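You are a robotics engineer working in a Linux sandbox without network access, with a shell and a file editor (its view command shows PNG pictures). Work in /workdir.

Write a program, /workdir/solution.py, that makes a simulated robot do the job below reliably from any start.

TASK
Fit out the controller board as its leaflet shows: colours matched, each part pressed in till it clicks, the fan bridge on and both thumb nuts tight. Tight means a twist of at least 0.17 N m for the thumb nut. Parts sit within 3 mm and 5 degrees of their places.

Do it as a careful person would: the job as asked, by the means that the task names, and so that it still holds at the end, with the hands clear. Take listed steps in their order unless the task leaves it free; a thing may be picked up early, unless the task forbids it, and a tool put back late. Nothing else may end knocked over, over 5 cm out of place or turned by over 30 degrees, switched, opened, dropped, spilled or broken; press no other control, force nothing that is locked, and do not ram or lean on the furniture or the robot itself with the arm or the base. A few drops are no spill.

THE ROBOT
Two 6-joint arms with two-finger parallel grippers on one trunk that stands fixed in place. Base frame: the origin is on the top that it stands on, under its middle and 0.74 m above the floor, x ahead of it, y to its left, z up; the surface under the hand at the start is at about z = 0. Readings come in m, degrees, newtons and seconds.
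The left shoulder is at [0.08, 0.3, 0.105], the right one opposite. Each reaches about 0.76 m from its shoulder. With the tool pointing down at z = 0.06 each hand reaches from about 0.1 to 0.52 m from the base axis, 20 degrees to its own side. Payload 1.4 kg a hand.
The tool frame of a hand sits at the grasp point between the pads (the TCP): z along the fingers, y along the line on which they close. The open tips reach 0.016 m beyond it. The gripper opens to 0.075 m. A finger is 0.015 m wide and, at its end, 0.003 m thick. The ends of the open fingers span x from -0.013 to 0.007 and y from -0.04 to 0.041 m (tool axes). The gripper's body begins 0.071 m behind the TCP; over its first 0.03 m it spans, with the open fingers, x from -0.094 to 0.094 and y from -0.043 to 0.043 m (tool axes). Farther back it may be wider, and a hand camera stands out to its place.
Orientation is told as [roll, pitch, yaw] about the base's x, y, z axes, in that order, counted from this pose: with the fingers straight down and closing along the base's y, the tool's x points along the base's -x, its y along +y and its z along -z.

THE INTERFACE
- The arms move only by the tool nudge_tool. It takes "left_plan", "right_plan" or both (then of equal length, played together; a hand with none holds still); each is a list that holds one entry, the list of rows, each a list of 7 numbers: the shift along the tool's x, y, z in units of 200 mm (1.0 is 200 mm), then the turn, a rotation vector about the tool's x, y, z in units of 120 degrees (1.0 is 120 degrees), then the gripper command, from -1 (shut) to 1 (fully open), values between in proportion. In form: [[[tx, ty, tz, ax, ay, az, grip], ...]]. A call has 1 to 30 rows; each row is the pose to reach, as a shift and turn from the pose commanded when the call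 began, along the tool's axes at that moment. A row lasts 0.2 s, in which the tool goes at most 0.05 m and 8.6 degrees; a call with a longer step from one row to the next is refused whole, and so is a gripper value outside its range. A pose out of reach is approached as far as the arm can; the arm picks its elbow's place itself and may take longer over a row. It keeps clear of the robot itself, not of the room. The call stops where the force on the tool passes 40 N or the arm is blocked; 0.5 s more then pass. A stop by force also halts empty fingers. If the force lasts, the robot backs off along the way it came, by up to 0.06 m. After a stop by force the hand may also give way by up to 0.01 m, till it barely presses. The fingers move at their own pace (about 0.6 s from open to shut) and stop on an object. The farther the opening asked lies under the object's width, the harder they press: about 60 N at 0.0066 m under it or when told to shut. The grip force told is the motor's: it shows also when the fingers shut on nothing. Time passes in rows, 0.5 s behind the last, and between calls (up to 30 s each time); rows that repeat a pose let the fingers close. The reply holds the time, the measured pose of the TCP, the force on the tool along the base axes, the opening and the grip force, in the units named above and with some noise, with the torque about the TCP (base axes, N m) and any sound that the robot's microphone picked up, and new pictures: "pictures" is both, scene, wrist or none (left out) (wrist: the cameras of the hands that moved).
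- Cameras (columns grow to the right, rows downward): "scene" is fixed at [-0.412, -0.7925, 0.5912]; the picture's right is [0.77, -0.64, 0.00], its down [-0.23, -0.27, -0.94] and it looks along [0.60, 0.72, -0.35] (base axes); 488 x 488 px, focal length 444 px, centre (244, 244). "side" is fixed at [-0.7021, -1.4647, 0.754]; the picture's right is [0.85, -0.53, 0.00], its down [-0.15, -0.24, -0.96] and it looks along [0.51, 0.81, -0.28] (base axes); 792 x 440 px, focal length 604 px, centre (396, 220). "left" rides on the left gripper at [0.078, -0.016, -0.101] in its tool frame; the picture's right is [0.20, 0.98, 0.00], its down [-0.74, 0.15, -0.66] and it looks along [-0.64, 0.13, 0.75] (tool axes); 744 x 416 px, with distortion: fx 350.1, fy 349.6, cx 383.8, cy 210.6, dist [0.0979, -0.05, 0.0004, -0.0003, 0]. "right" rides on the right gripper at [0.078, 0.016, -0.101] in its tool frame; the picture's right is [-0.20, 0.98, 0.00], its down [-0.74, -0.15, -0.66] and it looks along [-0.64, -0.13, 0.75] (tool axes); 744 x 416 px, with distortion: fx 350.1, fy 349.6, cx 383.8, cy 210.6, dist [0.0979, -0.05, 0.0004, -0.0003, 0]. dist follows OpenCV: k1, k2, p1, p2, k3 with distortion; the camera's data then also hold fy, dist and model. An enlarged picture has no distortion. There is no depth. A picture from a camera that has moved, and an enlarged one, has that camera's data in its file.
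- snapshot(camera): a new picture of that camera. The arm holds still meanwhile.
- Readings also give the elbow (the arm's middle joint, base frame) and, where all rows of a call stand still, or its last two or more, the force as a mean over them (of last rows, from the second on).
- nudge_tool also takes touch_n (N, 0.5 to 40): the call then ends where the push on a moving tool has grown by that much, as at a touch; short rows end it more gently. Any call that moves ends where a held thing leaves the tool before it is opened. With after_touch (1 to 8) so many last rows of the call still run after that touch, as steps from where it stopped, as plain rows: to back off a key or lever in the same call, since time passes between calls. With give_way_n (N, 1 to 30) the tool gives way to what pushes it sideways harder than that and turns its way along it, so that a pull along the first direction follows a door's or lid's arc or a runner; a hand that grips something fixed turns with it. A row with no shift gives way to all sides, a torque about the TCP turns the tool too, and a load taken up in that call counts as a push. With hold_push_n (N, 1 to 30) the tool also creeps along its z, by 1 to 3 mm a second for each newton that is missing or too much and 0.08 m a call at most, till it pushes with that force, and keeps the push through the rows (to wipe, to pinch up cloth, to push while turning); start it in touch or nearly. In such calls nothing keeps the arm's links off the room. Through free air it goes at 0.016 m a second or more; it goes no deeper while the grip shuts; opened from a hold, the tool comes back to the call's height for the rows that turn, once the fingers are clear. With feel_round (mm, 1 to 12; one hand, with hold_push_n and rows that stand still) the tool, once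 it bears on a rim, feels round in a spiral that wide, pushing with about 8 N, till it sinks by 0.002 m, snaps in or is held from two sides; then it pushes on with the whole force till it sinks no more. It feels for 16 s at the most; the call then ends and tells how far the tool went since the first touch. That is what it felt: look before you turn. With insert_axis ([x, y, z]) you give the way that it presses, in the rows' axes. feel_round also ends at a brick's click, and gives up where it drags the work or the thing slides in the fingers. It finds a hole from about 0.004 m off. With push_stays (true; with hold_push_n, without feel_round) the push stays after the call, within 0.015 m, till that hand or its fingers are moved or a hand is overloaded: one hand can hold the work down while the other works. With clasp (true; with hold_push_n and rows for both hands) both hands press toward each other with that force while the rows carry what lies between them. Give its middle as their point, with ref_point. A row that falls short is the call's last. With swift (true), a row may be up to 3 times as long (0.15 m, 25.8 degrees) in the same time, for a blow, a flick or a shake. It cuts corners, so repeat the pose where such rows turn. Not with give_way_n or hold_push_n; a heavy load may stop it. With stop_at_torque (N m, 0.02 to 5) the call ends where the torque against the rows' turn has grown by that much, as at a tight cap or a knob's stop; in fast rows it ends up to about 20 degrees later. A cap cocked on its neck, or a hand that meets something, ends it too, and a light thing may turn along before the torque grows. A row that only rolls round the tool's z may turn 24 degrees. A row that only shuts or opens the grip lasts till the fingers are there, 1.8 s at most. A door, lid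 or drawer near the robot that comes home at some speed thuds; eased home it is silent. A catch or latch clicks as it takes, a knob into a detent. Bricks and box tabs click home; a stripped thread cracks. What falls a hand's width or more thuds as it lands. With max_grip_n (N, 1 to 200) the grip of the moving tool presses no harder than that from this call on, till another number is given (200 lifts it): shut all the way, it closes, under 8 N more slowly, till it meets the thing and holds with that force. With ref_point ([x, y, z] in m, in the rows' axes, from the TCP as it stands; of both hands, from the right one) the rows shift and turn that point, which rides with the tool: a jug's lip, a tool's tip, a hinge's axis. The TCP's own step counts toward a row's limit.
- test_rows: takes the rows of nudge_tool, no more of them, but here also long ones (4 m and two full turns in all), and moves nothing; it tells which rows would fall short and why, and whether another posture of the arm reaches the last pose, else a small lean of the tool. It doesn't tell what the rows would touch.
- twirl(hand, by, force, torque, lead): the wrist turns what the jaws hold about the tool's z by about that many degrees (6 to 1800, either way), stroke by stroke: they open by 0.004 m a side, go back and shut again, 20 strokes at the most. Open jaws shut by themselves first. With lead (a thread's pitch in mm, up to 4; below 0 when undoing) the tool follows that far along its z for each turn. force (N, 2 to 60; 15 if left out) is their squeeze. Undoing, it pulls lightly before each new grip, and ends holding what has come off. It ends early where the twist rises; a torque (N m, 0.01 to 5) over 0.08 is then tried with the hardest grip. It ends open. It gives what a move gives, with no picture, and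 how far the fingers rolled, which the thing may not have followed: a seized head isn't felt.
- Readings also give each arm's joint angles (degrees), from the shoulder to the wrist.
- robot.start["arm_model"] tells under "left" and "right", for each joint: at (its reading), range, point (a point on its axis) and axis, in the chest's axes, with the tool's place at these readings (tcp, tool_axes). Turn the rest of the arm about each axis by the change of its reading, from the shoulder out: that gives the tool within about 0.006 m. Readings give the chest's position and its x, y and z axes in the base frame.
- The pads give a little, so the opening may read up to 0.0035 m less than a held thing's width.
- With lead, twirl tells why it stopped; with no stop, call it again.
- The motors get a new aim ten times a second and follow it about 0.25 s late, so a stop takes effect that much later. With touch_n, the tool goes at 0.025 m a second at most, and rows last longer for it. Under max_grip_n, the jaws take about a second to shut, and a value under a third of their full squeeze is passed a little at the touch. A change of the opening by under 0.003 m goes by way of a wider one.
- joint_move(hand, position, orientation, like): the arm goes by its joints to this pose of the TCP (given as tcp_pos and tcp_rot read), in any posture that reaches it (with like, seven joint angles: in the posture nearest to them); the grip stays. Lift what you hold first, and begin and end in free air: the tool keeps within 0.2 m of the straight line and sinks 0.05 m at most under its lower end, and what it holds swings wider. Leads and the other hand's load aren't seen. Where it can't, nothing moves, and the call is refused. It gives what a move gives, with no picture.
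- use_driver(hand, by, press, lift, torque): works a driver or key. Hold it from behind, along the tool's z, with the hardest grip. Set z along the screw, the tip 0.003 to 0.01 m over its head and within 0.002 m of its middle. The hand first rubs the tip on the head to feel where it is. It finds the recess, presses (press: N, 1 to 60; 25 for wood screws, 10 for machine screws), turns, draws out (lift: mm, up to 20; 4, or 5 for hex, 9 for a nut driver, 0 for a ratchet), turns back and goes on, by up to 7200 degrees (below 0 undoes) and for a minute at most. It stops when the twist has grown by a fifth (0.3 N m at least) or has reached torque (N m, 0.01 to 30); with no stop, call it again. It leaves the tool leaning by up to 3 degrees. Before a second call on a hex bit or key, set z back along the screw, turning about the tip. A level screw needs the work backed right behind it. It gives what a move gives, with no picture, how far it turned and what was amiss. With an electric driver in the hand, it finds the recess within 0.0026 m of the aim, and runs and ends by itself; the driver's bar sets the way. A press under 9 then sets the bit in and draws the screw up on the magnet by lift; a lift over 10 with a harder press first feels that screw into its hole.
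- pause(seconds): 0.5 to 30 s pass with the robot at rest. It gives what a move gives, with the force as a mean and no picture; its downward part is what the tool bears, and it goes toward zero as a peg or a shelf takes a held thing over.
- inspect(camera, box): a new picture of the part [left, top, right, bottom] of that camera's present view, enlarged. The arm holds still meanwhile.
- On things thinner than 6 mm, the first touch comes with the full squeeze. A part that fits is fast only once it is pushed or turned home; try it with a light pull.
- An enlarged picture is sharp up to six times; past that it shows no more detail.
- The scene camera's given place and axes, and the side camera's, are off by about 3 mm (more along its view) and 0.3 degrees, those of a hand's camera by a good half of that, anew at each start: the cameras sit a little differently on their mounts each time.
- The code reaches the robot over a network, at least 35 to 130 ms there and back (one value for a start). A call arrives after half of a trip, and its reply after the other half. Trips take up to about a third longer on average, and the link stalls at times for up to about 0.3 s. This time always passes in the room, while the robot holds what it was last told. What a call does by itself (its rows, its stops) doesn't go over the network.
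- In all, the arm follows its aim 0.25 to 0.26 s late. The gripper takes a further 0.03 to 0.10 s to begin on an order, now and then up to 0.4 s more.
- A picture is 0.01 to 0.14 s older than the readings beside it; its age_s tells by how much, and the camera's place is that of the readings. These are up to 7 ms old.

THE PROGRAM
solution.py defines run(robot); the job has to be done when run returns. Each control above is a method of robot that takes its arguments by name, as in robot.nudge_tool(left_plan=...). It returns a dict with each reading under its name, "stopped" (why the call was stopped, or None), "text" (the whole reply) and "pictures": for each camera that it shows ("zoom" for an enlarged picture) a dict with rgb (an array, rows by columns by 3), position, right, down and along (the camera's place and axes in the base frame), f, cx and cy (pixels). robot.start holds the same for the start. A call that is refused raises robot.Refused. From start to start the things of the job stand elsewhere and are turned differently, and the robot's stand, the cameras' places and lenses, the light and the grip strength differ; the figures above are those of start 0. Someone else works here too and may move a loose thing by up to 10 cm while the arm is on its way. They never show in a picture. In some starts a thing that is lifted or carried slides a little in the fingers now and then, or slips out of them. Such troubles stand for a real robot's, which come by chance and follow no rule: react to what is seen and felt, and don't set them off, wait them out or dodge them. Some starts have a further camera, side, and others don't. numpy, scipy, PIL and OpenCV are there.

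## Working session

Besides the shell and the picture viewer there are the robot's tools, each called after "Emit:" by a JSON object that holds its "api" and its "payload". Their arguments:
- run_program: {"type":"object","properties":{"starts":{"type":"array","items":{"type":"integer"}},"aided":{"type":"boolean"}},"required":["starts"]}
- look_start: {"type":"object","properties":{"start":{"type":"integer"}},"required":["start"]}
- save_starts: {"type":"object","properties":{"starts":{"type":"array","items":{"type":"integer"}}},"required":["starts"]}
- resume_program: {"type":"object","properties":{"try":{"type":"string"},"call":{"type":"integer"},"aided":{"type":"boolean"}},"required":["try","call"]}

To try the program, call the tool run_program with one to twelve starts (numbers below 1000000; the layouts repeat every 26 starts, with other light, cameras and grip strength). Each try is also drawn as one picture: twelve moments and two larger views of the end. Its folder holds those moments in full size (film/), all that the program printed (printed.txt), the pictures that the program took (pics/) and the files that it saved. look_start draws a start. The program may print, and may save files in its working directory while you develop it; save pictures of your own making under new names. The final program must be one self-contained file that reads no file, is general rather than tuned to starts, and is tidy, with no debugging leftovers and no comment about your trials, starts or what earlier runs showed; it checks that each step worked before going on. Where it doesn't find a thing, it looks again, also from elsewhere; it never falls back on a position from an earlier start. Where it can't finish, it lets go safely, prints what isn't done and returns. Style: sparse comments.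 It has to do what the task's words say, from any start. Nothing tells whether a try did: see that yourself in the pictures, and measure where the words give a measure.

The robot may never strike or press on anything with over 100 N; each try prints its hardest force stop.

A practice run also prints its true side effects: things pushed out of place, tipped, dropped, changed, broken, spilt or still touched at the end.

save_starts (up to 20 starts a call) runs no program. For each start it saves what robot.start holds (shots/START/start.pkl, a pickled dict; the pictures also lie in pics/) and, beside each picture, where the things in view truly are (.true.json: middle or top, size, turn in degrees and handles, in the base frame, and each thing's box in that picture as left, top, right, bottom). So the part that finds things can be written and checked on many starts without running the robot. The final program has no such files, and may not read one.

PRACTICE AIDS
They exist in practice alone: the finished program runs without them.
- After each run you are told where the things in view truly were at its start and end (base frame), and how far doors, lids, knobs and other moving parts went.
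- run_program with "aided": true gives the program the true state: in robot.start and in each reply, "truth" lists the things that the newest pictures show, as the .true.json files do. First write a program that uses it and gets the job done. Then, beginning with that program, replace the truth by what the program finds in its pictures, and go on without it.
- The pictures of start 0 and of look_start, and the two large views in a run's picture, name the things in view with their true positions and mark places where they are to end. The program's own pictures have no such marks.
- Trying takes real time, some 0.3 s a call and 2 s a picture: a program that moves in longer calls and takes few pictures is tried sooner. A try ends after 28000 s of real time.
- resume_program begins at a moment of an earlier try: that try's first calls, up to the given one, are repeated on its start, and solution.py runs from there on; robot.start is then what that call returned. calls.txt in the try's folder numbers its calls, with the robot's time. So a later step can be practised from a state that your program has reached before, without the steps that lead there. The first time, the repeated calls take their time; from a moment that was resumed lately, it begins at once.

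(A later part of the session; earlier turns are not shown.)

```bash
cd /workdir && cat src/c_track.py src/d_kin.py src/e_arm.py
```

```text
# ---------------------------------------------------------------- pictures and edge tracking

TONE_AXES = np.array([[0.707, -0.707, 0], [0.408, 0.408, -0.816], [0.2, 0.2, 0.2]], np.float32).T


def tone(rgb):
    """Two log-chroma values and a weakened log-brightness."""
    return np.log(np.asarray(rgb, np.float32) + 12) @ TONE_AXES


TONES, STREAKS, SPREADS = np.split(np.float32(list(PALETTE.values())), [3, 5], axis=1)
STREAK_LENGTHS = np.linalg.norm(STREAKS, axis=1)
WOOD_RGB = np.array([190, 160, 115])


def camera_frame(picture):
    axes = np.array([picture["right"], picture["down"], picture["along"]]).T
    return frame(nearest_rotation(axes), picture["position"])


class View:
    """A colour-balanced picture with its lens and its camera's pose in the room."""

    def __init__(self, picture, pose, gains, gripper=()):
        self.image = picture["rgb"].astype(np.float32) * np.float32(gains)
        self.size = np.array(self.image.shape[1::-1])
        self.focal = np.array([picture["f"], picture.get("fy", picture["f"])])
        self.centre = np.array([picture["cx"], picture["cy"]]) - 0.5
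        self.lens = np.array(picture.get("dist", np.zeros(5)), float)
        self.pose = pose
        self.open = ~self.covered(gripper, 4)

    def covered(self, bodies, stride):
        """Where the bodies show, a little generously, at every so many pixels."""
        counts = self.size[::-1] // stride + 1
        pixels = np.indices(counts).reshape(2, -1).T[:, ::-1] * float(stride)
        hits = np.isfinite(cast(bodies, self.pose[:3, 3], self.rays(pixels))[0])
        return ndimage.binary_dilation(hits.reshape(counts), iterations=2)

    def _bend(self, flat):
        k1, k2, p1, p2, _ = self.lens
        x, y = flat[..., 0], flat[..., 1]
        r2 = np.minimum(x * x + y * y, 2.0)
        radial = flat * (k1 * r2 + k2 * r2 * r2)[..., None]
        return radial + np.stack([2 * p1 * x * y + p2 * (r2 + 2 * x * x), p1 * (r2 + 2 * y * y) + 2 * p2 * x * y], -1)

    def project(self, points):
        local = apply(inv(self.pose), points)
        flat = local[..., :2] / np.maximum(local[..., 2:], 1e-3)
        return (flat + self._bend(flat)) * self.focal + self.centre

    def rays(self, pixels):
        bent = flat = (pixels - self.centre) / self.focal
        for _ in range(4 if self.lens.any() else 0):
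            flat = bent - self._bend(flat)
        return unit(np.concatenate([flat, np.ones_like(flat[..., :1])], -1)) @ self.pose[:3, :3].T

    def inside(self, pixels, margin=3):
        return ((pixels > margin) & (pixels < self.size - 1 - margin)).all(-1)

    def sees(self, pixels):
        cells = np.clip(pixels / 4 + 0.5, 0, self.size // 4).astype(int)
        return self.inside(pixels) & self.open[cells[..., 1], cells[..., 0]]

    def sample(self, pixels):
        return cv2.remap(self.image, np.float32(pixels), None, cv2.INTER_LINEAR, borderMode=cv2.BORDER_REPLICATE)

    def pixel_size(self, point):
        return np.linalg.norm(point - self.pose[:3, 3]) / self.focal[0]


def strangeness(tones, colours):
    """The squared distance of the tones from the palette's colours, in units of their spread."""
    x, y, light = np.moveaxis(tones - TONES[colours], -1, 0)
    cosine, sine = np.moveaxis(STREAKS[colours], -1, 0) / STREAK_LENGTHS[colours]
    return (((x * cosine + y * sine) / STREAK_LENGTHS[colours]) ** 2
            + ((x * sine - y * cosine) / SPREADS[colours, 0]) ** 2 + (light / SPREADS[colours, 1]) ** 2)


def likeness(tones, colours):
    return (1 + strangeness(tones, colours) / 20) ** -2


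class Outline:
    """The edges of a body that a view should show, with the colours on their two sides."""

    def __init__(self, view, shape, pose, others):
        self.view = view
        rows, turn, eye = shape.trace, pose[:3, :3], view.pose[:3, 3]
        sight = unit(rows[:, :3] - apply(inv(pose), eye))
        n1, n2 = rows[:, 6:9], rows[:, 9:12]
        front1, front2 = (n1 * sight).sum(1) < 0, (n2 * sight).sum(1) < 0
        rim = front1 != front2
        keep = rim | (front1 & ((n1 * n2).sum(1) < 0.8))
        keep &= view.inside(view.project(apply(pose, rows[:, :3])))
        keep &= np.abs((rows[:, 3:6] * sight).sum(1)) < 0.97
        rows, sight, n1, n2, rim = rows[keep], sight[keep], n1[keep], n2[keep], rim[keep]
        outward = unit(cross(rows[:, 3:6], sight))
        outward *= np.sign((outward * (n1 + n2)).sum(1) + 1e-9)[:, None]
        sharp = apply(pose, rows[:, :3])
        pixels = view.project(sharp)
        tangent = unit(view.project(sharp + rows[:, 3:6] @ turn.T * 1e-4) - pixels)
        normals = np.c_[tangent[:, 1], -tangent[:, 0]]
        normals *= np.sign(((view.project(sharp + outward @ turn.T * 1e-4) - pixels) * normals).sum(1))[:, None]
        aside = np.clip(0.5 * MM / view.pixel_size(apply(pose, shape.centre)), 1.2, 3.0)
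        rays = view.rays(np.vstack([pixels, pixels - aside * normals, pixels + aside * normals]))
        reach, colour, face, _ = (np.split(a, 3) for a in cast([(shape, pose)] + others, eye, rays))
        depth = np.linalg.norm(sharp - eye, axis=1)
        stepped_back = np.minimum(reach[2], 9) > depth + 3 * MM
        shaded = ((face[1] * face[2]).sum(1) < 0.8) | stepped_back
        keep = (reach[0] > depth - 0.4 * MM) & (np.abs(reach[1] - depth) < 4 * MM) & (reach[2] > depth - 4 * MM)
        keep &= (colour[1] != colour[2]) | shaded
        rounded = rows[:, :3] + rows[:, 12:13] * (np.where(rim[:, None], outward, unit(n1 + n2)) - n1 - n2)
        self.points, self.normals = rounded[keep], normals[keep]
        self.inner, self.outer = colour[1][keep], colour[2][keep]

    def search(self, pose, span):
        """Looks across each edge for its place; gives the pixels found and their weights."""
        view, count = self.view, len(self.points)
        if not count:
            return np.zeros((0, 2)), np.zeros(0)
        world = apply(pose, self.points)
        span = max(span / view.pixel_size(world.mean(0)), 2.0)
        stride = max(span / 12, 0.75)
        half = int(np.ceil(span / stride))
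        offsets = np.arange(-half - 3, half + 4) * stride
        pixels = view.project(world)
        colours = view.sample(pixels[:, None] + offsets[:, None] * self.normals[:, None])
        tones = tone(colours)
        change = (tones[:, 1:-5] + tones[:, 2:-4] - tones[:, 4:-2] - tones[:, 5:-1]) / 2
        expected = TONES[self.inner] - TONES[self.outer]
        same = (self.inner == self.outer)[:, None]
        contrast = np.where(same, np.abs(change[..., 2]), (change * unit(expected)[:, None]).sum(2))
        contrast = np.clip(contrast / np.where(same, 0.35, 0.1 + 0.5 * np.linalg.norm(expected, axis=1)[:, None]), 0, 1.5)
        match = ((0.1 + 0.9 * likeness(tones[:, :-6], self.inner[:, None]))
                 * (0.4 + 0.6 * likeness(tones[:, 6:], self.outer[:, None])))
        score = contrast * match
        best = (score * np.exp(-0.7 * (offsets[3:-3] / span) ** 2)).argmax(1)
        rows = np.arange(count)[:, None]
        window = colours[rows, best[:, None] + np.arange(7)]
        slope = (np.diff(window, axis=1) * unit(window[:, 5] - window[:, 1])[:, None]).sum(2)
        slope = np.maximum(slope - 0.3 * slope.max(1, keepdims=True), 0) ** 2 + 1e-9
        found = offsets[best + 3] + stride * (slope @ (np.arange(6) - 2.5)) / slope.sum(1)
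        weights = np.minimum(score[rows[:, 0], best], 1.0) * view.inside(pixels)
        return pixels + found[:, None] * self.normals, np.where(weights > 0.08, weights, 0)

    def errors(self, pose, pixels):
        """The distances to the pixels found, in metres, and how a step of the pose changes them."""
        view = self.view
        world = apply(pose, self.points)
        local = apply(inv(view.pose), world)
        scale = local[:, 2] / view.focal[0]
        errors = ((pixels - view.project(world)) * self.normals).sum(1) * scale
        push = np.c_[self.normals, -(self.normals * local[:, :2]).sum(1) / local[:, 2]] @ view.pose[:3, :3].T
        return errors, np.c_[push, cross(world - pose[:3, 3], push)], scale


class Fit:
    """A body's pose, drawn from a guess onto the edges in the views."""

    def __init__(self, views, shape, guess, doubt, others=(), spans=(4, 2, 1, 0.6), axes=np.eye(6), start=None):
        self.pose, self.quality, self.count = guess if start is None else start, 0.0, 0
        prior = axes @ np.diag(1 / np.square(doubt)) @ axes.T
        self.information = np.zeros((6, 6))
        traced_at = None
        for span in np.array(spans) * MM:
            if traced_at is None or np.abs(step_between(traced_at, self.pose) * [1, 1, 1, .03, .03, .03]).max() > MM:
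                outlines = [Outline(view, shape, self.pose, list(others)) for view in views]
                outlines, traced_at = [o for o in outlines if len(o.points)], self.pose
            if not outlines:
                return
            found = [o.search(self.pose, span) for o in outlines]
            strength = np.concatenate([weights for _, weights in found])
            for softness in (0.6, 0.3, 0.2):
                errors, slopes, scale = map(np.concatenate, zip(*(
                    o.errors(self.pose, pixels) for o, (pixels, _) in zip(outlines, found))))
                noise = 0.1 * MM + 0.5 * scale
                agreement = 1 / (1 + (errors / np.maximum(softness * span, noise)) ** 2) ** 2
                weights = strength * agreement / (3 * np.maximum(0.1 * span, noise)) ** 2
                self.information = slopes.T @ (slopes * weights[:, None])
                pull = slopes.T @ (weights * errors) - prior @ step_between(guess, self.pose)
                self.pose = stepped(self.pose, np.linalg.solve(self.information + prior, pull))
            marked = np.concatenate([o.inner != o.outer for o in outlines])
            close = (strength > 0.15) & (np.abs(errors) < 0.25 * MM + scale)
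            self.count = int(close.sum())
            self.quality = (close * np.where(marked, 1, 0.2)).sum() / (np.where(marked, 1, 0.2).sum() + 3)
            self.outlines, self.found = outlines, found


# ---------------------------------------------------------------- arm kinematics

SHOULDER = np.array([0.02, 0.105])
UPPER_ARM = 0.264
FOREARM = np.array([0.245, 0.06])
WRIST_LINK = 0.074
WRIST_TO_TCP = np.array([0.044, 0.0, 0.1663])
HAND_AT_ZERO = np.array([[0.0, 0, 1], [0, 1, 0], [-1, 0, 0]])
JOINT_RANGE = np.array([[-140, -88, 2, -88, 2, -118], [140, 118, 175, 88, 178, 118]]) * DEG
UNFOLDED = np.array([-5, 90, 85, 90]) * DEG
JOINT_STIFFNESS = np.array([80.0, 80, 80, 10, 10, 10])


def spin(axis, angles):
    """Rotation matrices about a coordinate axis."""
    i, j = (axis + 1) % 3, (axis + 2) % 3
    turn = np.zeros(np.shape(angles) + (3, 3))
    turn[..., axis, axis] = 1
    turn[..., i, i] = turn[..., j, j] = np.cos(angles)
    turn[..., j, i] = np.sin(angles)
    turn[..., i, j] = -turn[..., j, i]
    return turn


def links(joints):
    """Points on the six joint axes, the axes, and the tool's pose."""
    q1, q2, q3, q4, q5, q6 = np.moveaxis(joints, -1, 0)
    turret = spin(2, q1)
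    upper = turret @ spin(1, q2)
    fore = upper @ spin(1, q3 - np.pi / 2)
    pitch = fore @ spin(1, q4)
    swing = pitch @ spin(2, np.pi / 2 - q5)
    hand = swing @ spin(0, q6) @ HAND_AT_ZERO
    shoulder = turret @ [SHOULDER[0], 0, SHOULDER[1]]
    elbow = shoulder + upper[..., 2] * UPPER_ARM
    knuckle = elbow + fore @ [FOREARM[0], 0, FOREARM[1]]
    wrist = knuckle + pitch[..., 0] * WRIST_LINK
    pose = np.zeros(hand.shape[:-2] + (4, 4))
    pose[..., :3, :3], pose[..., :3, 3], pose[..., 3, 3] = hand, wrist + hand @ WRIST_TO_TCP, 1
    points = np.stack([0 * shoulder, shoulder, elbow, knuckle, wrist, wrist], -2)
    axes = np.stack([turret[..., 2], upper[..., 1], fore[..., 1], pitch[..., 1], -swing[..., 2], swing[..., 0]], -2)
    return points, axes, pose


def forward(joints):
    return links(joints)[2]


def jacobian(joints):
    points, axes, pose = links(joints)
    return np.hstack([cross(axes, pose[:3, 3] - points), axes]).T


def inverse(poses, least_bend=0.0):
    """Elbow-up joint angles of tool poses; beyond reach, the arm points that way with its least bend."""
    hand = poses[..., :3, :3]
    wrist = poses[..., :3, 3] - hand @ WRIST_TO_TCP
    q1 = np.arctan2(wrist[..., 1], wrist[..., 0])
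    hand = spin(2, -q1) @ hand
    swing = -np.arcsin(np.clip(hand[..., 1, 2], -1, 1))
    pitch = np.arctan2(-hand[..., 2, 2], hand[..., 0, 2])
    rolled = spin(2, swing) @ spin(1, -pitch) @ hand
    out = np.hypot(wrist[..., 0], wrist[..., 1]) - WRIST_LINK * np.cos(pitch) - SHOULDER[0]
    up = wrist[..., 2] + WRIST_LINK * np.sin(pitch) - SHOULDER[1]
    fore = np.hypot(*FOREARM)
    bend = np.arccos(np.clip((out ** 2 + up ** 2 - UPPER_ARM ** 2 - fore ** 2) / (2 * UPPER_ARM * fore), -1, np.cos(least_bend)))
    q2 = np.arctan2(out, up) - np.arctan2(fore * np.sin(bend), UPPER_ARM + fore * np.cos(bend))
    q3 = bend + np.arctan2(FOREARM[1], FOREARM[0])
    return np.stack([q1, q2, q3, pitch - q2 - q3 + np.pi / 2, swing + np.pi / 2,
                     np.arctan2(rolled[..., 2, 1], rolled[..., 1, 1])], -1)


# ---------------------------------------------------------------- one arm and its camera

WIDE_OPEN = 0.075
JOINT_PLAY = np.array([0.3, 0.65, -0.6, 0.35, 0.35, 0.35]) * DEG
JOINT_SAG = np.array([0, 0.08, 0.15, 0.05, 0, 0]) * DEG
SHAKE = (3, -2.5, 2, -1.6, 1.3, -1, 0.6, 0)


class Halted(Exception):
    """A move ended early."""


class Shot:
    """A picture with what is needed to place it again after a new calibration."""

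    def __init__(self, arm, picture):
        self.arm, self.picture, self.joints, self.gap = arm, picture, arm.joints, arm.gap
        self.mount = inv(arm.reading) @ camera_frame(picture)

    def tool(self):
        return self.arm.pose_at(self.joints)

    def camera(self):
        return self.tool() @ shifted(self.mount, self.arm.mount_error)

    def view(self):
        return View(self.picture, self.camera(), self.arm.gains, self.gripper())

    def gripper(self, gap=None):
        tool, half = self.tool(), (gap or self.gap) / 2
        return [(FINGERS[side], tool @ frame(place=Y * side * half)) for side in FINGERS] + [(PALM, tool)]


class Arm:
    """Joint angles are as the motors read them; poses are true ones, as far as calibrated."""

    def __init__(self, robot, side):
        self.robot, self.side, self.sign = robot, side, 1 if side == "left" else -1
        self.foot = frame(place=(0.06, 0.3 * self.sign, 0))
        self.stand, self.offsets, self.hand = self.foot, np.zeros(6), np.eye(4)
        self.mount_error, self.gains = np.zeros(3), np.ones(3)
        self.opening = WIDE_OPEN
        self.read(robot.start)
        self.first_shot = Shot(self, robot.start["pictures"][side])
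        self.aim, self.adrift = self.joints, True

    def read(self, reply):
        turn = Rotation.from_euler("xyz", reply[f"{self.side}_tcp_rot"], degrees=True).as_matrix()
        self.reading = frame(turn @ DOWN, reply[f"{self.side}_tcp_pos"])
        self.joints = inverse(inv(self.foot) @ self.reading)
        self.gap = reply[f"{self.side}_finger_gap"]
        self.twist = reply[f"{self.side}_wrist_torque"][2]
        self.reply = reply

    def posture(self, degrees):
        """Joint angles given for the right arm, mirrored for the left."""
        joints = np.array(degrees, float)
        return (joints if self.sign < 0 else joints * [-1, 1, 1, 1, -1, -1] + [0, 0, 0, 0, 180, 0]) * DEG

    def pose_at(self, joints):
        return self.stand @ forward(joints + self.offsets) @ self.hand

    def joints_for(self, poses, least_bend=0.0):
        return inverse(inv(self.stand) @ poses @ inv(self.hand), least_bend) - self.offsets

    @property
    def pose(self):
        return self.pose_at(self.joints)

    def anchor(self):
        """Makes the commanded pose known again by commanding the present one."""
        if self.adrift:
            self.aim = np.clip(self.joints, JOINT_RANGE[0] + DEG / 2, JOINT_RANGE[1] - DEG / 2)
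            pose = self.foot @ forward(self.aim)
            angles = Rotation.from_matrix(pose[:3, :3] @ DOWN).as_euler("xyz", degrees=True)
            with contextlib.suppress(self.robot.Refused):
                self.read(self.robot.joint_move(hand=self.side, position=pose[:3, 3].tolist(), orientation=angles.tolist(),
                                                like=list(self.reply[f"{self.side}_joint angles"])))
                self.adrift = False

    def rows(self, path):
        """The rows of one call through these joint angles, from the present aim."""
        rows, turn = [], np.zeros(3)
        for step in inv(forward(self.aim)) @ forward(np.array(path)):
            turn = min((rotvec(step) - laps * 2 * np.pi * unit(rotvec(step)) for laps in (0, 1)),
                       key=lambda choice: np.linalg.norm(choice - turn))
            rows.append([*step[:3, 3] / 0.2, *turn / (120 * DEG), 2 * self.opening / WIDE_OPEN - 1])
        return np.array(rows)

    def allows(self, stations):
        """False if the robot finds that the way through these joint angles brings it too near itself."""
        if self.adrift or abs(self.gap - self.opening) > 0.002:
            self.grip(self.opening)
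        path = np.array(stations)[np.unique(np.linspace(0, len(stations) - 1, 30).astype(int))]
        with contextlib.suppress(self.robot.Refused):
            verdict = self.robot.test_rows(**{f"{self.side}_plan": [self.rows(path).tolist()]})["text"]
            dev("   ", verdict[:200])  #dev
            return "would meet" not in verdict
        return True

    def divide(self, stations, pace):
        """Joint angles for each row through the stations, at most pace apart."""
        path, last = [], self.aim
        for station in np.clip(np.reshape(stations, (-1, 6)), JOINT_RANGE[0] + DEG / 2, JOINT_RANGE[1] - DEG / 2):
            poses = forward(np.linspace(last, station, 7))
            steps = np.array([step_between(a, b) for a, b in zip(poses, poses[1:])])
            share = max(np.linalg.norm(steps[:, :3], axis=1).max() / pace,
                        np.linalg.norm(steps[:, 3:], axis=1).max() / (8 * DEG))
            path += list(np.linspace(last, station, int(6 * share) + 2)[1:])
            last = station
        return path

    def play(self, stations, pace=0.04, **options):
        """Moves through the joint angles; gives the replies' text."""
        self.anchor()
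        path, text = self.divide(stations, pace), ""
        while path:
            turns = np.abs(np.array(path[:30]) - self.aim).sum(1)
            count = max(1, int(np.cumprod(turns < 170 * DEG).sum()))
            plan = {f"{self.side}_plan": [self.rows(path[:count]).tolist()]}
            self.read(self.robot.nudge_tool(pictures="none", **plan, **options))
            self.aim, path, text = path[count - 1], path[count:], text + self.reply["text"]
            if self.reply["stopped"] or "out of reach" in self.reply["text"]:
                self.adrift = True
                raise Halted(self.reply["stopped"] or "out of reach")
        return text

    def line(self, start, end, step=0.01):
        """Joint angles along a straight line of the tool."""
        change = step_between(start, end)
        count = int(np.linalg.norm(change[:3]) / step) + 1
        return list(self.joints_for(np.array([stepped(start, change * k / count) for k in range(1, count + 1)])))

    def settling(self, joints, strength=1.0):
        """A dying shake that takes the joints' friction out of where the arm comes to rest."""
        return [joints - JOINT_SAG + JOINT_PLAY * swing * strength for swing in SHAKE]

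    def home_in(self, lead, joints):
        """Moves through the lead to the joint angles, and shakes again while the tool rests off its mark."""
        aim = joints
        for _ in range(3):
            self.play(lead + self.settling(aim, 0.75))
            miss = (self.pose - self.pose_at(joints))[:3, 3]
            if not 1.3 * MM < np.linalg.norm(miss * [0.6, 0.6, 1]) < 6 * MM:
                break
            lead, aim = [], aim - (self.joints - joints) / 2
        return miss

    def pushing(self, joints, force):
        """The aim that makes the tool at these joint angles push with this force."""
        return joints + jacobian(joints + self.offsets)[:3].T @ force / JOINT_STIFFNESS

    def grip(self, opening, **options):
        self.opening = opening
        return self.play([self.joints if self.adrift else self.aim] * 3, **options)

    def snapshot(self):
        return Shot(self, self.robot.snapshot(camera=self.side)["pictures"][self.side])

    def zoom(self, point, radius):
        """An enlarged shot of the ball round the point."""
        whole = self.first_shot
        view = View(whole.picture, self.pose @ shifted(whole.mount, self.mount_error), self.gains)
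        half = view.size / 2 * np.clip(radius / view.pixel_size(point) / (view.size[1] / 2), 0.2, 0.9)
        middle = np.clip(view.project(point), half, view.size - half)
        corners = [int(value) for value in (*(middle - half), *(middle + half))]
        return Shot(self, self.robot.inspect(camera=self.side, box=corners)["pictures"]["zoom"])
```

```bash
cd /workdir && cat src/f_find.py src/g_calib.py src/h_map.py
```

```text
# ---------------------------------------------------------------- recognising things

WOOD = COLOUR["wood"]
AROUND = len(PALETTE)
CROSS = cv2.getStructuringElement(cv2.MORPH_CROSS, (3, 3))
RESTING = (0.004, 0.004, 0.0007, 0.005, 0.005, 0.15)
LEANING = (0.004, 0.004, 0.003, 0.15, 0.15, 0.15)
Match = namedtuple("Match", "kind pose middle evidence merit")


def level_grid(corner, cell, counts):
    steps = np.stack(np.meshgrid(*map(np.arange, counts), indexing="ij"), -1) * cell
    return corner + np.pad(steps, ((0, 0), (0, 0), (0, 1)))


def suitability(rgb):
    """How well each colour of the palette suits the pixels, beside the best one."""
    odds = (1 + strangeness(tone(rgb)[..., None, :], np.arange(len(PALETTE))) / 8) ** -5
    odds /= STREAK_LENGTHS * SPREADS[:, 0]
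    return np.minimum(odds / (odds[..., :COLOUR["steel"]].max(-1, keepdims=True) + 0.01), 1)


def colour_shares(view, points):
    pixels = view.project(points)
    seen = view.sees(pixels)
    shares = np.zeros(seen.shape + (len(PALETTE),), np.float32)
    shares[seen] = suitability(view.sample(pixels)[seen])
    return shares, seen


def best_views(views, point, radius, count):
    """The views that show most of the disc round the point, the nearer and steeper first."""
    ring = point + radius * np.array([[x, y, 0] for x in (-1, 0, 1) for y in (-1, 0, 1)])
    shown = np.array([view.sees(view.project(ring)).mean() for view in views])
    nearness = np.array([1 / view.pixel_size(point) for view in views])
    return [views[i] for i in np.argsort(-shown ** 3 * nearness)[:count] if shown[i] > 0.4]


class Patch:
    """A level square of the room as several views show it, for trying poses of a kind on."""

    def __init__(self, views, middle, kind, play, cell):
        self.kind, self.cell, self.middle = kind, cell, middle
        self.slide = int(play / cell) + 1
        self.half = int(kind.shape.radius * 1.3 / cell) + 6
        span = self.half + self.slide
        grid = level_grid(middle - np.array([span, span, 0]) * cell, cell, [2 * span + 1] * 2)
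        self.eyes = [view.pose[:3, 3] for view in views]
        layers = []
        for view in views:
            shares, seen = colour_shares(view, grid)
            wood, own = shares[..., [WOOD]], shares[..., [kind.colour]]
            inside = 1.4 * shares + 0.3 * own * (1 - shares) - 0.5 * wood - 0.4
            layers.append(np.dstack([inside, 0.3 * wood - own]) * seen[..., None])
        window = (2 * self.slide + 1,) * 2
        self.windows = np.lib.stride_tricks.sliding_window_view(np.float32(layers), window, axis=(1, 2))

    def paint(self, pose, eye):
        """The colours that the kind would show and a margin round it; wood stands for no matter."""
        shape = self.kind.shape
        world = apply(pose, shape.corners)
        flat = eye + (world - eye) * ((self.middle[2] - eye[2]) / (world[:, 2:] - eye[2]))
        places = np.int32((((flat - self.middle) / self.cell)[:, 1::-1] + self.half) * 16)
        outlines = np.split(places, np.cumsum([len(piece.corners) for piece in shape.pieces])[:-1])
        labels = np.full((2 * self.half + 1,) * 2, AROUND, np.uint8)
        for index in shape.back_to_front(apply(inv(pose), eye)):
            cv2.fillConvexPoly(labels, cv2.convexHull(outlines[index]), int(shape.colours[index]), shift=4)
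        covered = np.uint8(labels < AROUND)
        labels[(cv2.dilate(covered, np.ones((7, 7))) == 0) | (cv2.erode(covered, CROSS) < covered)] = WOOD
        return labels

    def match(self, pose):
        """Slides the pose to where the evidence is greatest."""
        labels = np.array([self.paint(pose, eye) for eye in self.eyes])
        painted = labels[labels > 0]
        evidence = self.windows[(*np.nonzero(labels), painted)]
        sums = evidence.sum(0)
        best = np.unravel_index(sums.argmax(), sums.shape)
        evidence = evidence[(slice(None), *best)]
        merit = sum(part.sum() / (np.count_nonzero(part) + 0.1 * len(part) + 1)
                    for part in (evidence[painted == AROUND], evidence[painted != AROUND]))
        moved = shifted(pose, np.r_[np.subtract(best, self.slide) * self.cell, 0])
        return Match(self.kind, moved, apply(moved, self.kind.shape.centre), sums.max(), merit)

    def matches(self, rests):
        """The matches of these resting poses in all turns, the best first."""
        shape, found = self.kind.shape, []
        step = np.clip(5 * self.cell / shape.radius, 2 * DEG, 15 * DEG)
        for rest in rests:
            for yaw in np.arange(0, 2 * np.pi / (self.kind.symmetry if upright(rest) else 1) - 1e-3, step):
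                pose = frame(rot(Z * yaw)) @ rest
                found.append(self.match(shifted(pose, (self.middle - apply(pose, shape.centre)) * [1, 1, 0])))
        return sorted(found, key=lambda match: -match.evidence)


def balance(shots):
    """The channel gains that give the table's wood its usual colour."""
    grid = level_grid(np.array([0.05, -0.45, 0]), 0.005, (90, 180))
    colours = []
    for shot in shots:
        view = shot.view()
        pixels = view.project(grid)
        colours.append(view.sample(pixels)[view.sees(pixels)] / shot.arm.gains)
    colours = np.vstack(colours)
    wood = np.median(colours, axis=0)
    for _ in range(3):
        distances = np.linalg.norm((tone(colours) - tone(wood))[:, :2], axis=1)
        wood = np.median(colours[distances < np.percentile(distances, 50)], axis=0)
    return WOOD_RGB / wood


def merged_shares(views, corner, cell, counts):
    """The colours on a level plane, averaged over the views."""
    grid = level_grid(corner, cell, counts)
    total, weight = 0, 1e-3
    for view in views:
        shares, seen = colour_shares(view, grid)
        total, weight = total + shares, weight + seen
    return total / weight[..., None], grid


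def peaks(response, spacing, least, count):
    cells = np.argwhere((response == ndimage.maximum_filter(response, spacing)) & (response > least))
    return cells[np.argsort(-response[tuple(cells.T)])[:count]]


def fit_board(shot, guess, play, others=()):
    view = shot.view()
    if play:
        patch = Patch([view], guess[:3, 3], BOARD, play, 0.002)
        guess = max((patch.match(guess @ frame(rot(Z * turn * DEG))) for turn in np.arange(-6, 7, 2)),
                    key=lambda match: match.evidence).pose
    return Fit([view], BOARD.shape, guess, [0.01] * 3 + [0.06] * 3, shot.gripper() + list(others),
               spans=(6, 5, 4, 3, 2, 1.5, 1))


def locate_board(shots):
    """The board's pose as the uncalibrated shots place it, or None."""
    views = [shot.view() for shot in shots]
    shares, grid = merged_shares(views, np.array([0.0, -0.7, PCB_TOP * MM]), 0.005, (130, 280))
    greens = ndimage.gaussian_filter(shares[..., [COLOUR["pcb"], COLOUR["green"]]].sum(2), 9)
    fits = []
    for cell in peaks(greens, 21, 0.15, 3):
        middle = grid[tuple(cell)]
        for view in best_views(views, middle, 0.08, 2):
            patch = Patch([view], middle, BOARD, 0.05, 0.004)
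            guess = patch.matches([frame(place=Z * PCB_TOP * MM)])[0].pose
            fits.append(fit_board(shots[views.index(view)], guess, 0.01))
    fits = [fit for fit in fits if fit.quality > 0.3]
    return max(fits, key=lambda fit: fit.count).pose if fits else None


def spots(shares, grid, kind):
    """Where a small blob of the kind's colour stands out."""
    cell = grid[1, 0, 0] - grid[0, 0, 0]
    share = shares[..., kind.colour]
    size = np.clip(0.3 * kind.shape.radius, 0.005, 0.012) / cell
    response = ndimage.gaussian_filter(share, size) - ndimage.gaussian_filter(share, 3 * size)
    return [grid[tuple(peak)] for peak in peaks(response, int(2.5 * size), 0.1, 60 if kind is NUT else 20)]


def ribbing(views, pose):
    """How strongly a heat sink's top is ribbed across its x."""
    steps = np.arange(-6, 6.1, 0.25)
    top = apply(pose, np.stack([*np.meshgrid(steps, steps, indexing="ij"), np.full((49, 49), 17)], -1) * MM)
    profiles = [tone(view.sample(view.project(top)))[..., 2].mean(1) for view in views]
    return sum(np.std(profile - ndimage.gaussian_filter1d(profile, 5)) for profile in profiles)


def recognise(views, kind, spot, rests, others=(), former=None):
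    """The kind's best match near the spot, its merit judged by colours and edges; None if nothing suits."""
    radius = kind.shape.radius
    views = best_views(views, spot, radius * 0.7, 3)
    if not views:
        return None
    middle = np.r_[spot[:2], kind.shape.centre[2] * 1.3]
    cell = max(0.9 * views[0].pixel_size(middle), radius / 36)
    patch = Patch(views, middle, kind, max(0.006, radius * 0.5), cell)

    def refined(pose, doubt=RESTING):
        fit = Fit(views, kind.shape, pose, doubt, others, spans=np.array([3, 2, 1, 0.7]) * max(cell / MM, 1) ** 0.5)
        match = patch.match(fit.pose)
        merit = (match.merit + fit.quality) / 2 * (1 if upright(pose) else 0.85) * (0.8 if kind is NUT else 1)
        return match._replace(pose=fit.pose, middle=apply(fit.pose, kind.shape.centre), merit=merit)

    rivals = []
    for rest in rests:
        matches = patch.matches([rest])
        rivals += matches[:1]
        if not upright(rest):
            rivals.append(next(match for match in matches if np.linalg.norm(step_between(matches[0].pose, match.pose)[3:]) > 2.5))
    most = max(match.evidence for match in rivals)
    rivals = [refined(match.pose) for match in rivals if match.merit > 0.25 and match.evidence > 0.7 * most]
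    if former is not None:
        rivals += filter(lambda match: match.evidence > 0.7 * most > 0, [refined(patch.match(former).pose, LEANING)])
    if not rivals:
        return None
    best = max(rivals, key=lambda match: match.merit * max(match.evidence, 0) ** 0.5)
    turned = [best.pose @ frame(rot(Z * k * np.pi / 2)) for k in range(4 // min(kind.symmetry, 4))]
    if upright(best.pose):
        pose = max(turned, key=lambda pose: ribbing(views, pose) if kind in HEAT_SINKS else patch.match(pose).evidence)
        best = best if pose is turned[0] else refined(pose)
    leaning = refined(best.pose, LEANING)
    return leaning if leaning.merit > best.merit + 0.06 else best


# ---------------------------------------------------------------- calibration on the board

POSE_UNITS = np.array([MM] * 3 + [DEG] * 3)
SHARED_DOUBT = np.array([100 * MM, 100 * MM, 20 * DEG, 5 * MM, DEG, DEG])
ARM_DOUBT = np.r_[np.array([3, 1, 1, 3, 1.5, 3]) * DEG, [MM] * 3]


def measure_mount(shot):
    """How far the camera sits from its given place, told by the fingers in its picture."""
    halves = [piece.placed(frame(place=Y * side * shot.gap / 2)) for side in FINGERS for piece in FINGERS[side].pieces]
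    tool = shot.tool()
    fit = Fit([shot.view()], Shape(halves), tool, [0.003] * 3 + [0.002] * 3, spans=(4, 3, 2, 1, 0.7))
    return -apply(inv(tool), fit.pose[:3, 3]) if fit.quality > 0.2 else np.zeros(3)


class Calibration:
    """Finds the arms' joint offsets and the board's pose from sightings of the board."""

    def __init__(self, arms, board):
        self.arms, self.sightings = arms, {}
        self.first = self.board = frame(rot(Z * yaw_of(board)), [*board[:2, 3], PCB_TOP * MM])
        self.doubt = np.r_[SHARED_DOUBT, ARM_DOUBT, ARM_DOUBT]
        self.values = np.zeros(len(self.doubt))

    def add(self, shot, fit):
        if fit.quality > 0.52 and fit.count > 150:
            wobble = lever(fit.pose[:3, 3] - shot.tool()[:3, 3]) * ([0.8] * 3 + [0.2] * 3) * POSE_UNITS
            spread = np.linalg.inv(fit.information + np.eye(6)) + wobble @ wobble.T
            self.sightings[shot] = inv(shot.camera()) @ fit.pose, np.linalg.inv(np.linalg.cholesky(spread))

    def count(self, arm):
        return sum(shot.arm is arm for shot in self.sightings)

    def _adopt(self, values):
        shared, *own = np.split(values * self.doubt, [6, 15])
        self.board = stepped(self.first, np.r_[shared[:2], 0, 0, 0, shared[2]])
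        for arm, row in zip(self.arms, own):
            arm.stand = frame(rot(np.r_[shared[4:], 0]), Z * shared[3]) @ arm.foot
            arm.offsets, arm.hand = row[:6], frame(place=row[6:])

    def _misfit(self, values):
        self._adopt(values)
        errors = np.array([weights @ step_between(self.board, shot.camera() @ seen)
                           for shot, (seen, weights) in self.sightings.items()])
        return np.r_[(errors / (1 + (errors ** 2).sum(1, keepdims=True) / 40) ** 0.25).ravel(), values]

    def solve(self):
        if self.sightings:
            self.values = least_squares(self._misfit, self.values, max_nfev=15).x
            self._adopt(self.values)

    def take(self, shots, play):
        for shot in shots:
            view = shot.view()
            if view.sees(view.project(apply(self.board, BOARD.shape.centres))).mean() > 0.3:
                self.add(shot, fit_board(shot, self.board, 0 if shot in self.sightings else play))
        self.solve()


# ---------------------------------------------------------------- what stands on the table

CELL = 0.002
MAP_CORNER = np.array([-0.2, -0.86, 0.0])
MAP = level_grid(MAP_CORNER, CELL, (480, 860))


def map_cells(points):
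    cells = np.clip(((points - MAP_CORNER)[..., :2] / CELL + 0.5).astype(int), 0, np.subtract(MAP.shape[:2], 1))
    return cells[..., 0], cells[..., 1]


def widened(heights, cells):
    return cv2.dilate(heights, cv2.getStructuringElement(cv2.MORPH_ELLIPSE, (2 * cells + 1,) * 2))


def clutter_heights(views, known):
    """How high the things that aren't known can be, carved out by the sight lines that end on bare wood."""
    bare = [(suitability(view.image[::2, ::2])[..., WOOD] > 0.6)[:view.size[1] // 2, :view.size[0] // 2]
            | view.covered(known, 2)[:view.size[1] // 2, :view.size[0] // 2] for view in views]
    heights = np.zeros(MAP.shape[:2], np.float32)
    solid = np.ones(heights.shape, bool)
    for level in np.arange(0.002, 0.1, 0.004):
        points = MAP[solid] + Z * level
        seen, free = np.zeros((2, len(points)))
        for view, mask in zip(views, bare):
            pixels = view.project(points)
            shown = view.sees(pixels)
            columns, rows = (pixels[shown] / 2 + 0.5).astype(int).T
            seen += shown
            free[shown] += mask[rows, columns]
        solid[solid] = (free <= 0.3 * seen) & ((seen > 0) | (level < 0.03))
        heights[solid] = level + 0.002
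    return cv2.morphologyEx(heights, cv2.MORPH_OPEN, CROSS)


def body_heights(bodies):
    heights = np.zeros(MAP.shape[:2], np.float32)
    for shape, pose in bodies:
        corners = apply(pose, shape.corners)
        area = tuple(slice(low, high + 1) for low, high in zip(map_cells(corners.min(0)), map_cells(corners.max(0))))
        above = corners.mean(0) + 30 * Z
        rays = unit(MAP[area] - above)
        tops = above[2] + cast([(shape, pose)], above, rays.reshape(-1, 3))[0].reshape(rays.shape[:2]) * rays[..., 2]
        heights[area] = np.maximum(heights[area], tops)
    return heights


def survey_parts(views, wanted, known, refuted=()):
    """The best matches for the wanted kinds, apart from each other, known bodies and places refuted twice."""
    shares, grid = merged_shares(views, MAP_CORNER + Z * 0.012, CELL, MAP.shape[:2])
    reach = np.hypot(MAP[..., 0] - 0.06, np.abs(MAP[..., 1]) - 0.3)
    shares[(body_heights(known) > 0) | (reach > 0.66) | (MAP[..., 0] < 0.02)] = 0
    places = [(kind, spot) for kind in KINDS if kind in wanted for spot in spots(shares, grid, kind)]
    left, chosen = list(wanted), []
    for least, rests in ((0.58, 1), (0.35, None)):
        matches = [recognise(views, kind, spot, kind.rests[:rests]) for kind, spot in places
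                   if kind in left and apart(spot, chosen)]
        for match in sorted(filter(None, matches), key=lambda match: -match.merit):
            doubts = sum(kind is match.kind and not apart(place, [match]) for kind, place in refuted)
            if match.merit > least and match.kind in left and apart(match.middle, chosen) and doubts < 2:
                chosen.append(match)
                left.remove(match.kind)
    return chosen


def apart(spot, matches):
    return all(np.linalg.norm((spot - match.middle)[:2]) > min(0.015, 1.2 * match.kind.shape.radius) for match in matches)
```

```bash
cd /workdir && cat src/i_plan.py
```

```text
# ---------------------------------------------------------------- planning grasps and ways

HOVER = 0.025
SLACK = 0.010
REGRASP = 3.0
PAD = np.array([[x, 0, z] for z in np.arange(15.25, 0, -1.5) for x in np.arange(5.5, -5 - 0.82 * (15 - z), -1.5)]) * MM
TIPS = np.array([[7, 0, 16], [-5, 0, 16], [-18, 0, 0]]) * MM
HEELS = np.array([[-98, 0, -52], [103, 0, -93]]) * MM
FINGER_BALLS = np.array([[-5, -5, -5, 15], [-10, -3, -16, 17], [-42, 10, -45, 13], [-80, 13, -70, 15], [-7, 9, -64, 18]])
BODY_BALLS = np.array([[82, -20, -102, 14], [-17, 15, -87, 26], [-17, -15, -87, 26], [-57, 0, -85, 35], [-44, 0, -150, 35]])
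BALLS = np.vstack([FINGER_BALLS, FINGER_BALLS * [1, -1, 1, 1], BODY_BALLS]) * MM
BALL_SIDES = np.repeat([1, -1, 0], 5)
ROOMY = 0.02
Key = namedtuple("Key", "grip axis sign lean skew")
Grasp = namedtuple("Grasp", "key tool width opening cost landing rest")
Move = namedtuple("Move", "cost arm grasp source target final")


def hand_points():
    """Points on the gripper: each with the finger that it follows, and whether it lies near the tips."""
    rows = [np.c_[points, np.full(len(points), side), np.full(len(points), fine)]
            for side in FINGERS for fine, points in ((1, Shape(finger_pieces(side, FINGER_ENDS)).skin(3.5)),
                                                     (0, Shape(finger_pieces(side, FINGER_ROOTS)).skin(11)))]
    rows += [np.pad(shape.skin(15), ((0, 0), (0, 2))) for shape in (PALM, CAMERA_CASE)]
    rows = np.float32(np.vstack(rows))
    rows[:, 2] += (rows[:, 2] > 0.014) * 0.0014
    return rows[:, :3], rows[:, 3], rows[:, 4] > 0


HAND, HAND_SIDES, HAND_FINE = hand_points()


def hand_at(tools, openings, which=slice(None)):
    spread = np.float32(np.multiply.outer(openings / 2 * np.ones(len(tools)), HAND_SIDES[which]))
    tools = np.float32(tools)
    return HAND[which] @ tools[:, :3, :3].transpose(0, 2, 1) + tools[:, None, :3, 3] + spread[..., None] * tools[:, None, :3, 1]


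def lying(kind, turn):
    """The pose of a kind turned like this, with its lowest point on the table and its middle over the origin."""
    return frame(turn, -np.r_[(turn @ kind.shape.centre)[:2], (kind.shape.corners @ turn[2]).min()])


@functools.cache
def grasp_on(kind, grip, axis, sign, lean, tilts=(0, 0), lift=0):
    """The best grasp at this lean in the part's frame, for a part tilted so when taken and when set down."""
    width, depth, low, high, x = kind.grips[grip]
    closing, across = sign * np.eye(3)[axis], np.eye(3)[1 - axis]
    along = rot(closing * lean * DEG) @ -Z
    turn = np.c_[cross(closing, along), closing, along]
    bottom = low if not any(tilts) else 0 if kind in (*HEAT_SINKS, NUT) else FOOT * MM
    middle, half = np.array([x, 0, (bottom + high) / 2]), np.array([width, depth, high - bottom]) / 2
    steps = np.array(list(itertools.product(np.arange(-15, 15.1, 1), np.arange(-15, 15.1, 0.5)))) * MM
    origins = middle - turn @ PAD.mean(0) + steps @ [across, Z]
    floors = [lying(kind, rot(closing * tilt * DEG)) for tilt in tilts]
    for floor, (points, least) in itertools.product(floors, ((TIPS, 1.3 * MM if any(tilts) else low + lift * MM), (HEELS, 4 * MM))):
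        origins = origins[apply(floor, origins[:, None] + points @ turn.T)[..., 2].min(1) > least - 1e-6]
    pads = origins[:, None] + PAD @ turn.T - middle
    touching = (np.abs(pads) <= half).all(2)
    area = touching.sum(1) * 1.5 ** 2
    aside = np.abs((touching * (pads @ across)).sum(1)) / np.maximum(touching.sum(1), 1)
    costs = np.abs(area - 130) / 130 + np.maximum(60 - area, 0) / 15 + aside / (4 * MM) + 0.04 * lift + 99 * (area < 28)
    if costs.min(initial=99) < 99:
        return Grasp(Key(grip, axis, sign, lean, 0), frame(turn, origins[costs.argmin()]), 2 * half[axis], 2 * half[axis] + SLACK,
                     costs.min(), floors[1], lying(kind, rot(closing * 90 * round(tilts[1] / 90) * DEG)))


def flips(pose):
    """How many quarter turns the part is from upright."""
    return 1 - round(pose[2, 2])


def upright_grasps(kind):
    choices = itertools.product(range(len(kind.grips)), (0, 1), (1, -1), range(-40, 31, 10), [(0, 0)], (0, 2.5))
    return list(filter(None, (grasp_on(kind, *choice) for choice in choices)))


def skewed(grasp, angle):
    """The grasp with one finger lower than the other, which keeps the hand's body away from things."""
    pivot, opening = apply(grasp.tool, PAD.mean(0)), (grasp.opening + 0.015 * abs(np.sin(angle * DEG))) / np.cos(angle * DEG)
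    tool = shifted(frame(rot(cross(grasp.tool[:3, 1], Z) * angle * DEG)) @ shifted(grasp.tool, -pivot), pivot)
    lowest = min(apply(tool, TIPS + Y * side * (opening / 2 + 3 * MM))[:, 2].min() for side in (-1, 1))
    topples = grasp.width < 0.015 and pivot[2] > 0.015
    return grasp._replace(key=grasp.key._replace(skew=angle), tool=shifted(tool, -Z * min(lowest - 2 * MM, 2 * MM)), opening=opening,
                          cost=grasp.cost + abs(angle) / 20 * (4 if topples else 1))


def righting_grasps(kind, pose):
    """The grasps that turn a tipped part a quarter turn toward upright, or only move it."""
    found = []
    for axis, sign in itertools.product((0, 1), (1, -1)):
        closing = sign * np.eye(3)[axis]
        if abs(pose[2, :3] @ closing) < 0.45:
            tilt = -5 * round(np.arctan2(cross(Z, pose[2, :3]) @ closing, pose[2, 2]) / (5 * DEG))
            foot = kind.shape.pieces[0].corners[:, 1 - axis].max()
            spare = min(5 * round(np.arctan2(foot, kind.shape.centre[2]) / (11 * DEG)), 15)
            ends = [(tilt, spare * np.sign(tilt))] if abs(tilt) < 125 else [(side * abs(tilt), side * 100) for side in (-1, 1)]
            found += [grasp_on(kind, 0, axis, sign, lean - start, (start, int(end))) for start, end in ends
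                      for lean in range(-45, 41, 5) if -56 < lean - start + end < 46]
            found += [grasp_on(kind, 0, axis, sign, lean - tilt, (tilt, tilt)) for lean in range(-40, 31, 10)]
    return list(filter(None, found))


def body_clearance(arm, joints, openings):
    """How much nearer to itself the robot would let the hand come."""
    def from_line(start, end):
        along, offsets = (end - start)[..., None, :], points - start[..., None, :]
        share = np.clip((offsets * along).sum(-1) / (along ** 2).sum(-1), 0, 1)
        return np.linalg.norm(offsets - share[..., None] * along, axis=2)

    pivots, _, tools = links(joints)
    sides = np.multiply.outer(openings / 2 * np.ones(len(tools)), BALL_SIDES)[..., None] * Y
    points = (BALLS[:, :3] * [1, arm.sign, 1] + sides) @ tools[:, :3, :3].transpose(0, 2, 1) + tools[:, None, :3, 3]
    mast, other = MAST - arm.foot[:3, 3], -0.6 * arm.sign * Y
    rooms = [from_line(pivots[:, 1], pivots[:, 2]) - 0.047, from_line(mast, mast + Z) - 0.075, from_line(other, other + Z) - 0.075]
    rooms += [np.linalg.norm(np.maximum(np.abs(points - foot) - [0.012, 0.079, 0.053], 0), axis=2) - 0.028 for foot in (0, other)]
    return (np.min(rooms, 0) - BALLS[:, 3]).min(1)


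class Ground:
    """The heights of everything on the table, widened by several margins."""

    def __init__(self, clutter, bodies):
        known = body_heights(bodies)
        sure, most = np.maximum(known, np.minimum(clutter, 0.015 + clutter / 2)), np.maximum(known, clutter)
        self.sure = np.array([sure, widened(sure, 1), widened(sure, 3)])
        self.most = np.array([widened(most, 3), widened(most, 6)])

    def costs(self, arm, tools, openings, hover=HOVER):
        """What speaks against each tool pose, come to from above; infinite where it is out of reach."""
        shape, tools = tools.shape[:-2], tools.reshape(-1, 4, 4)
        openings, costs = np.broadcast_to(openings, shape).ravel(), np.full(len(tools), np.inf)
        steep = np.flatnonzero(tools[:, 2, 2] < -0.5)
        joints = arm.joints_for(np.array([tools[steep], shifted(tools[steep], Z * hover)]))
        margins = np.minimum(joints - JOINT_RANGE[0], JOINT_RANGE[1] - joints).min(0)
        margins[:, 2] = np.minimum(margins[:, 2], (joints[..., 2].min(0) - 22 * DEG) / 2)
        margins = margins.min(1)
        usable = np.flatnonzero(margins > 3 * DEG)
        for batch in np.array_split(usable, len(usable) // 500 + 1) if len(usable) else ():
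            points = hand_at(tools[steep[batch]], openings[steep[batch]])
            cells, heights, coarse = map_cells(points), points[..., 2], np.int8(~HAND_FINE)
            hit, graze, near = (np.maximum(depth, 0).max(1) / MM for depth in (
                self.sure[(coarse, *cells)] - heights, self.sure[(coarse + 1, *cells)] - heights + 0.5 * MM,
                self.most[(coarse, *cells)] - heights + 5 * MM * coarse))
            crowding = np.maximum(ROOMY - body_clearance(arm, joints[0, batch], openings[steep[batch]]), 0) / ROOMY
            costs[steep[batch]] = (
                np.minimum(hit, 2) * 4 + np.minimum(hit, 30) * 0.5 + np.minimum(graze, 6) * 0.5 + np.minimum(near, 25) * 0.05
                + 4 * crowding ** 3 + np.maximum(1 - margins[batch] / (12 * DEG), 0) + 2 * (1 + tools[steep[batch], 2, 2])
                + np.where((heights.min(1) < 0.5 * MM) | (crowding > 1.3), np.inf, 0))
        return costs.reshape(shape)

    def clearings(self, kind, start, end, count):
        """Level frames on free spots of the table along the way, in all turns, with a cost for each spot."""
        spots = level_grid(np.array([0.12, -0.54, 0]), 0.01, (40, 109)).reshape(-1, 3)
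        room = ndimage.distance_transform_edt(self.most[0] == 0)[map_cells(spots)] * CELL - 0.4 * kind.shape.radius
        reach = np.hypot(spots[:, 0] - 0.06, np.abs(spots[:, 1]) - 0.3)
        costs = (sum(np.linalg.norm(spots[:, :2] - pose[:2, 3], axis=1) for pose in (start, end)) * 2
                 + 12 * np.maximum(0.06 - room, 0) + 8 * np.maximum(np.abs(reach - 0.32) - 0.1, 0))
        costs[room < min(0.6 * kind.shape.radius + 0.008, 0.02)] = np.inf
        frames, found = [], []
        while len(frames) < count and np.isfinite(costs.min()):
            spot = spots[costs.argmin()]
            frames.append([frame(rot(Z * yaw * DEG), spot) for yaw in range(0, 360, 20)])
            found.append(costs.min())
            costs[np.linalg.norm(spots - spot, axis=1) < 0.055] = np.inf
        return np.reshape(frames, (-1, 18, 4, 4)), np.array(found)[:, None] - min(found, default=0)

    def landing_costs(self, arm, kind, places, tool, opening):
        """What speaks against setting a part, held with this tool pose in its frame, down at each place."""
        points = kind.shape.skin(12) @ np.swapaxes(places[..., :3, :3], -1, -2) + places[..., None, :3, 3]
        return self.costs(arm, places @ tool, opening) + np.where(self.most[(0, *map_cells(points))].max(-1) > 0, np.inf, 0)

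    def plan(self, arms, kind, pose, goal, banned):
        """The first moves of the ways to bring a part to its goal, by way of the table if need be; the cheapest first."""
        def rated(grasps, poses):
            tools, openings = np.array([grasp.tool for grasp in grasps]), np.array([grasp.opening for grasp in grasps])
            return [(arm, grasp, costs) for arm in arms
                    for grasp, costs in zip(grasps, self.costs(arm, poses @ tools[:, None], openings[:, None]))]

        def picks(grasps):
            found = [Move(costs.min() + grasp.cost, arm, grasp, sources[costs.argmin()], None, False)
                     for arm, grasp, costs in rated(grasps, sources)]
            return [move._replace(cost=np.inf) if (move.arm, move.grasp.key) in banned else move for move in found]

        def cheapest(moves, count):
            return sorted((move for move in moves if np.isfinite(move.cost)), key=lambda move: move.cost)[:count]

        sources, goals, plain = pose @ kind.turns if upright(pose) else pose[None], goal @ kind.turns, upright_grasps(kind)
        puts = []
        for arm, grasp, costs in rated(plain, goals):
            if kind is NUT:
                strokes = np.cumprod([np.roll(costs, k) < 6 for k in range(1, 13)], 0).sum(0)
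                costs = costs + (6 / (strokes + 0.5) if grasp.key.lean == 0 else np.inf)
            puts.append(Move(costs.min() + (min(grasp.key.lean, 0) / 30) ** 2, arm, grasp, None, goals[costs.argmin()], True))
        firsts = picks(plain if upright(pose) else righting_grasps(kind, pose) or plain)
        moves = cheapest([put._replace(cost=pick.cost + put.cost, source=pick.source)
                          for pick, put in zip(firsts, puts) if upright(pose)], 12)
        if moves and moves[0].cost < REGRASP + 1:
            return moves
        if upright(pose) and min(move.cost for move in firsts) > 2:
            firsts += picks([skewed(grasp, angle) for grasp in plain[::2] for angle in (-34, -26, -18, -10, 10, 18, 26, 34)])
        lasts = []
        for arm in arms:
            ranked = cheapest([put._replace(cost=put.cost + put.grasp.cost) for put in puts if put.arm is arm], 64)
            lasts += ranked[:4] + ranked[4::6]
        spots, detours = self.clearings(kind, pose, goal, 24)
        onward = {}
        for left in range(3 if len(spots) else 0):
            for move in cheapest([move for move in firsts if flips(move.grasp.rest) == left], 24):
                rest, places = move.grasp.rest, spots @ move.grasp.landing
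                key = tuple(rest[2].round(3))
                if key not in onward:
                    nexts = [Move(2 * REGRASP * left + grasp.cost, arm, grasp, None, None, False)
                             for grasp in righting_grasps(kind, rest) if flips(grasp.rest) < left for arm in arms] if left else lasts
                    onward[key] = functools.reduce(np.minimum, (
                        then.cost + self.costs(then.arm, spots @ rest @ then.grasp.tool, then.grasp.opening) for then in nexts), np.inf)
                costs = self.landing_costs(move.arm, kind, places, move.grasp.tool, move.grasp.opening) + detours + onward[key]
                moves.append(move._replace(cost=move.cost + costs.min() + REGRASP, target=places.reshape(-1, 4, 4)[costs.argmin()]))
        return cheapest(moves, 30)

    def route(self, arm, start, end, opening, load=np.zeros((0, 3))):
        """Joint angles that lead from start to end, lifted over what is in the way."""
        def along(stations):
            return np.vstack([np.linspace(a, b, int(np.abs(b - a).max() / (5 * DEG)) + 2) for a, b in zip(stations, stations[1:])])

        def turned(joints, limit):
            return np.r_[arm.sign * max(arm.sign * joints[0], -limit * DEG), UNFOLDED, joints[5]]

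        def room_on(path):
            room = body_clearance(arm, path, opening)
            return min(room.min() + 0.002, ROOMY, room[0], room[-1])

        ways = [[]] + [[turned(start, limit), turned(end, limit)] for limit in (140, 60, 30)]
        ways += [[np.r_[way[0][0], start[1:]], *way, np.r_[way[1][0], end[1:]]] for way in ways[2:]]
        path = max((along([start, *way, end]) for way in ways), key=room_on)
        lifts = np.arange(0, 0.125, 0.015)
        raised = arm.joints_for(np.array([shifted(arm.pose_at(path), Z * lift) for lift in lifts]), 20 * DEG)
        raised = np.clip(raised, JOINT_RANGE[0] + DEG, JOINT_RANGE[1] - DEG)
        raised[0] = path
        tools = arm.pose_at(raised.reshape(-1, 6))
        points = np.hstack([hand_at(tools, opening, slice(None, None, 2)), load @ tools[:, :3, :3].transpose(0, 2, 1) + tools[:, None, :3, 3]])
        room = (points[..., 2] - self.most[(1, *map_cells(points))]).min(1).reshape(len(lifts), -1)
        levels = ndimage.maximum_filter1d(np.minimum(room, 0.012).argmax(0), 5)
        rise, sink = raised[1:levels[0] + 1, 0], raised[levels[-1]::-1, -1]
        return [*rise, *rise[-1:], *raised[levels, np.arange(len(path))][1:], *sink]

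    def outlooks(self, arm, point, distances):
        """Joint angles from which the camera sees the point clear of the fingers, with their costs; nearer is better."""
        turns = [rot(Z * yaw * DEG) @ DOWN @ rot(Y * lean * DEG) for yaw in range(0, 360, 20) for lean in range(-50, 31, 10)]
        tools = np.array([frame(turn, point - turn @ [0.01, 0, distance]) for turn in turns for distance in distances])
        costs = self.costs(arm, shifted(tools, -0.02 * Z), 0.03) + 0.6 * (np.arange(len(tools)) % len(distances))
        order = np.argsort(costs)[:np.count_nonzero(costs < 3.5)]
        return arm.joints_for(tools[order]), costs[order]
```

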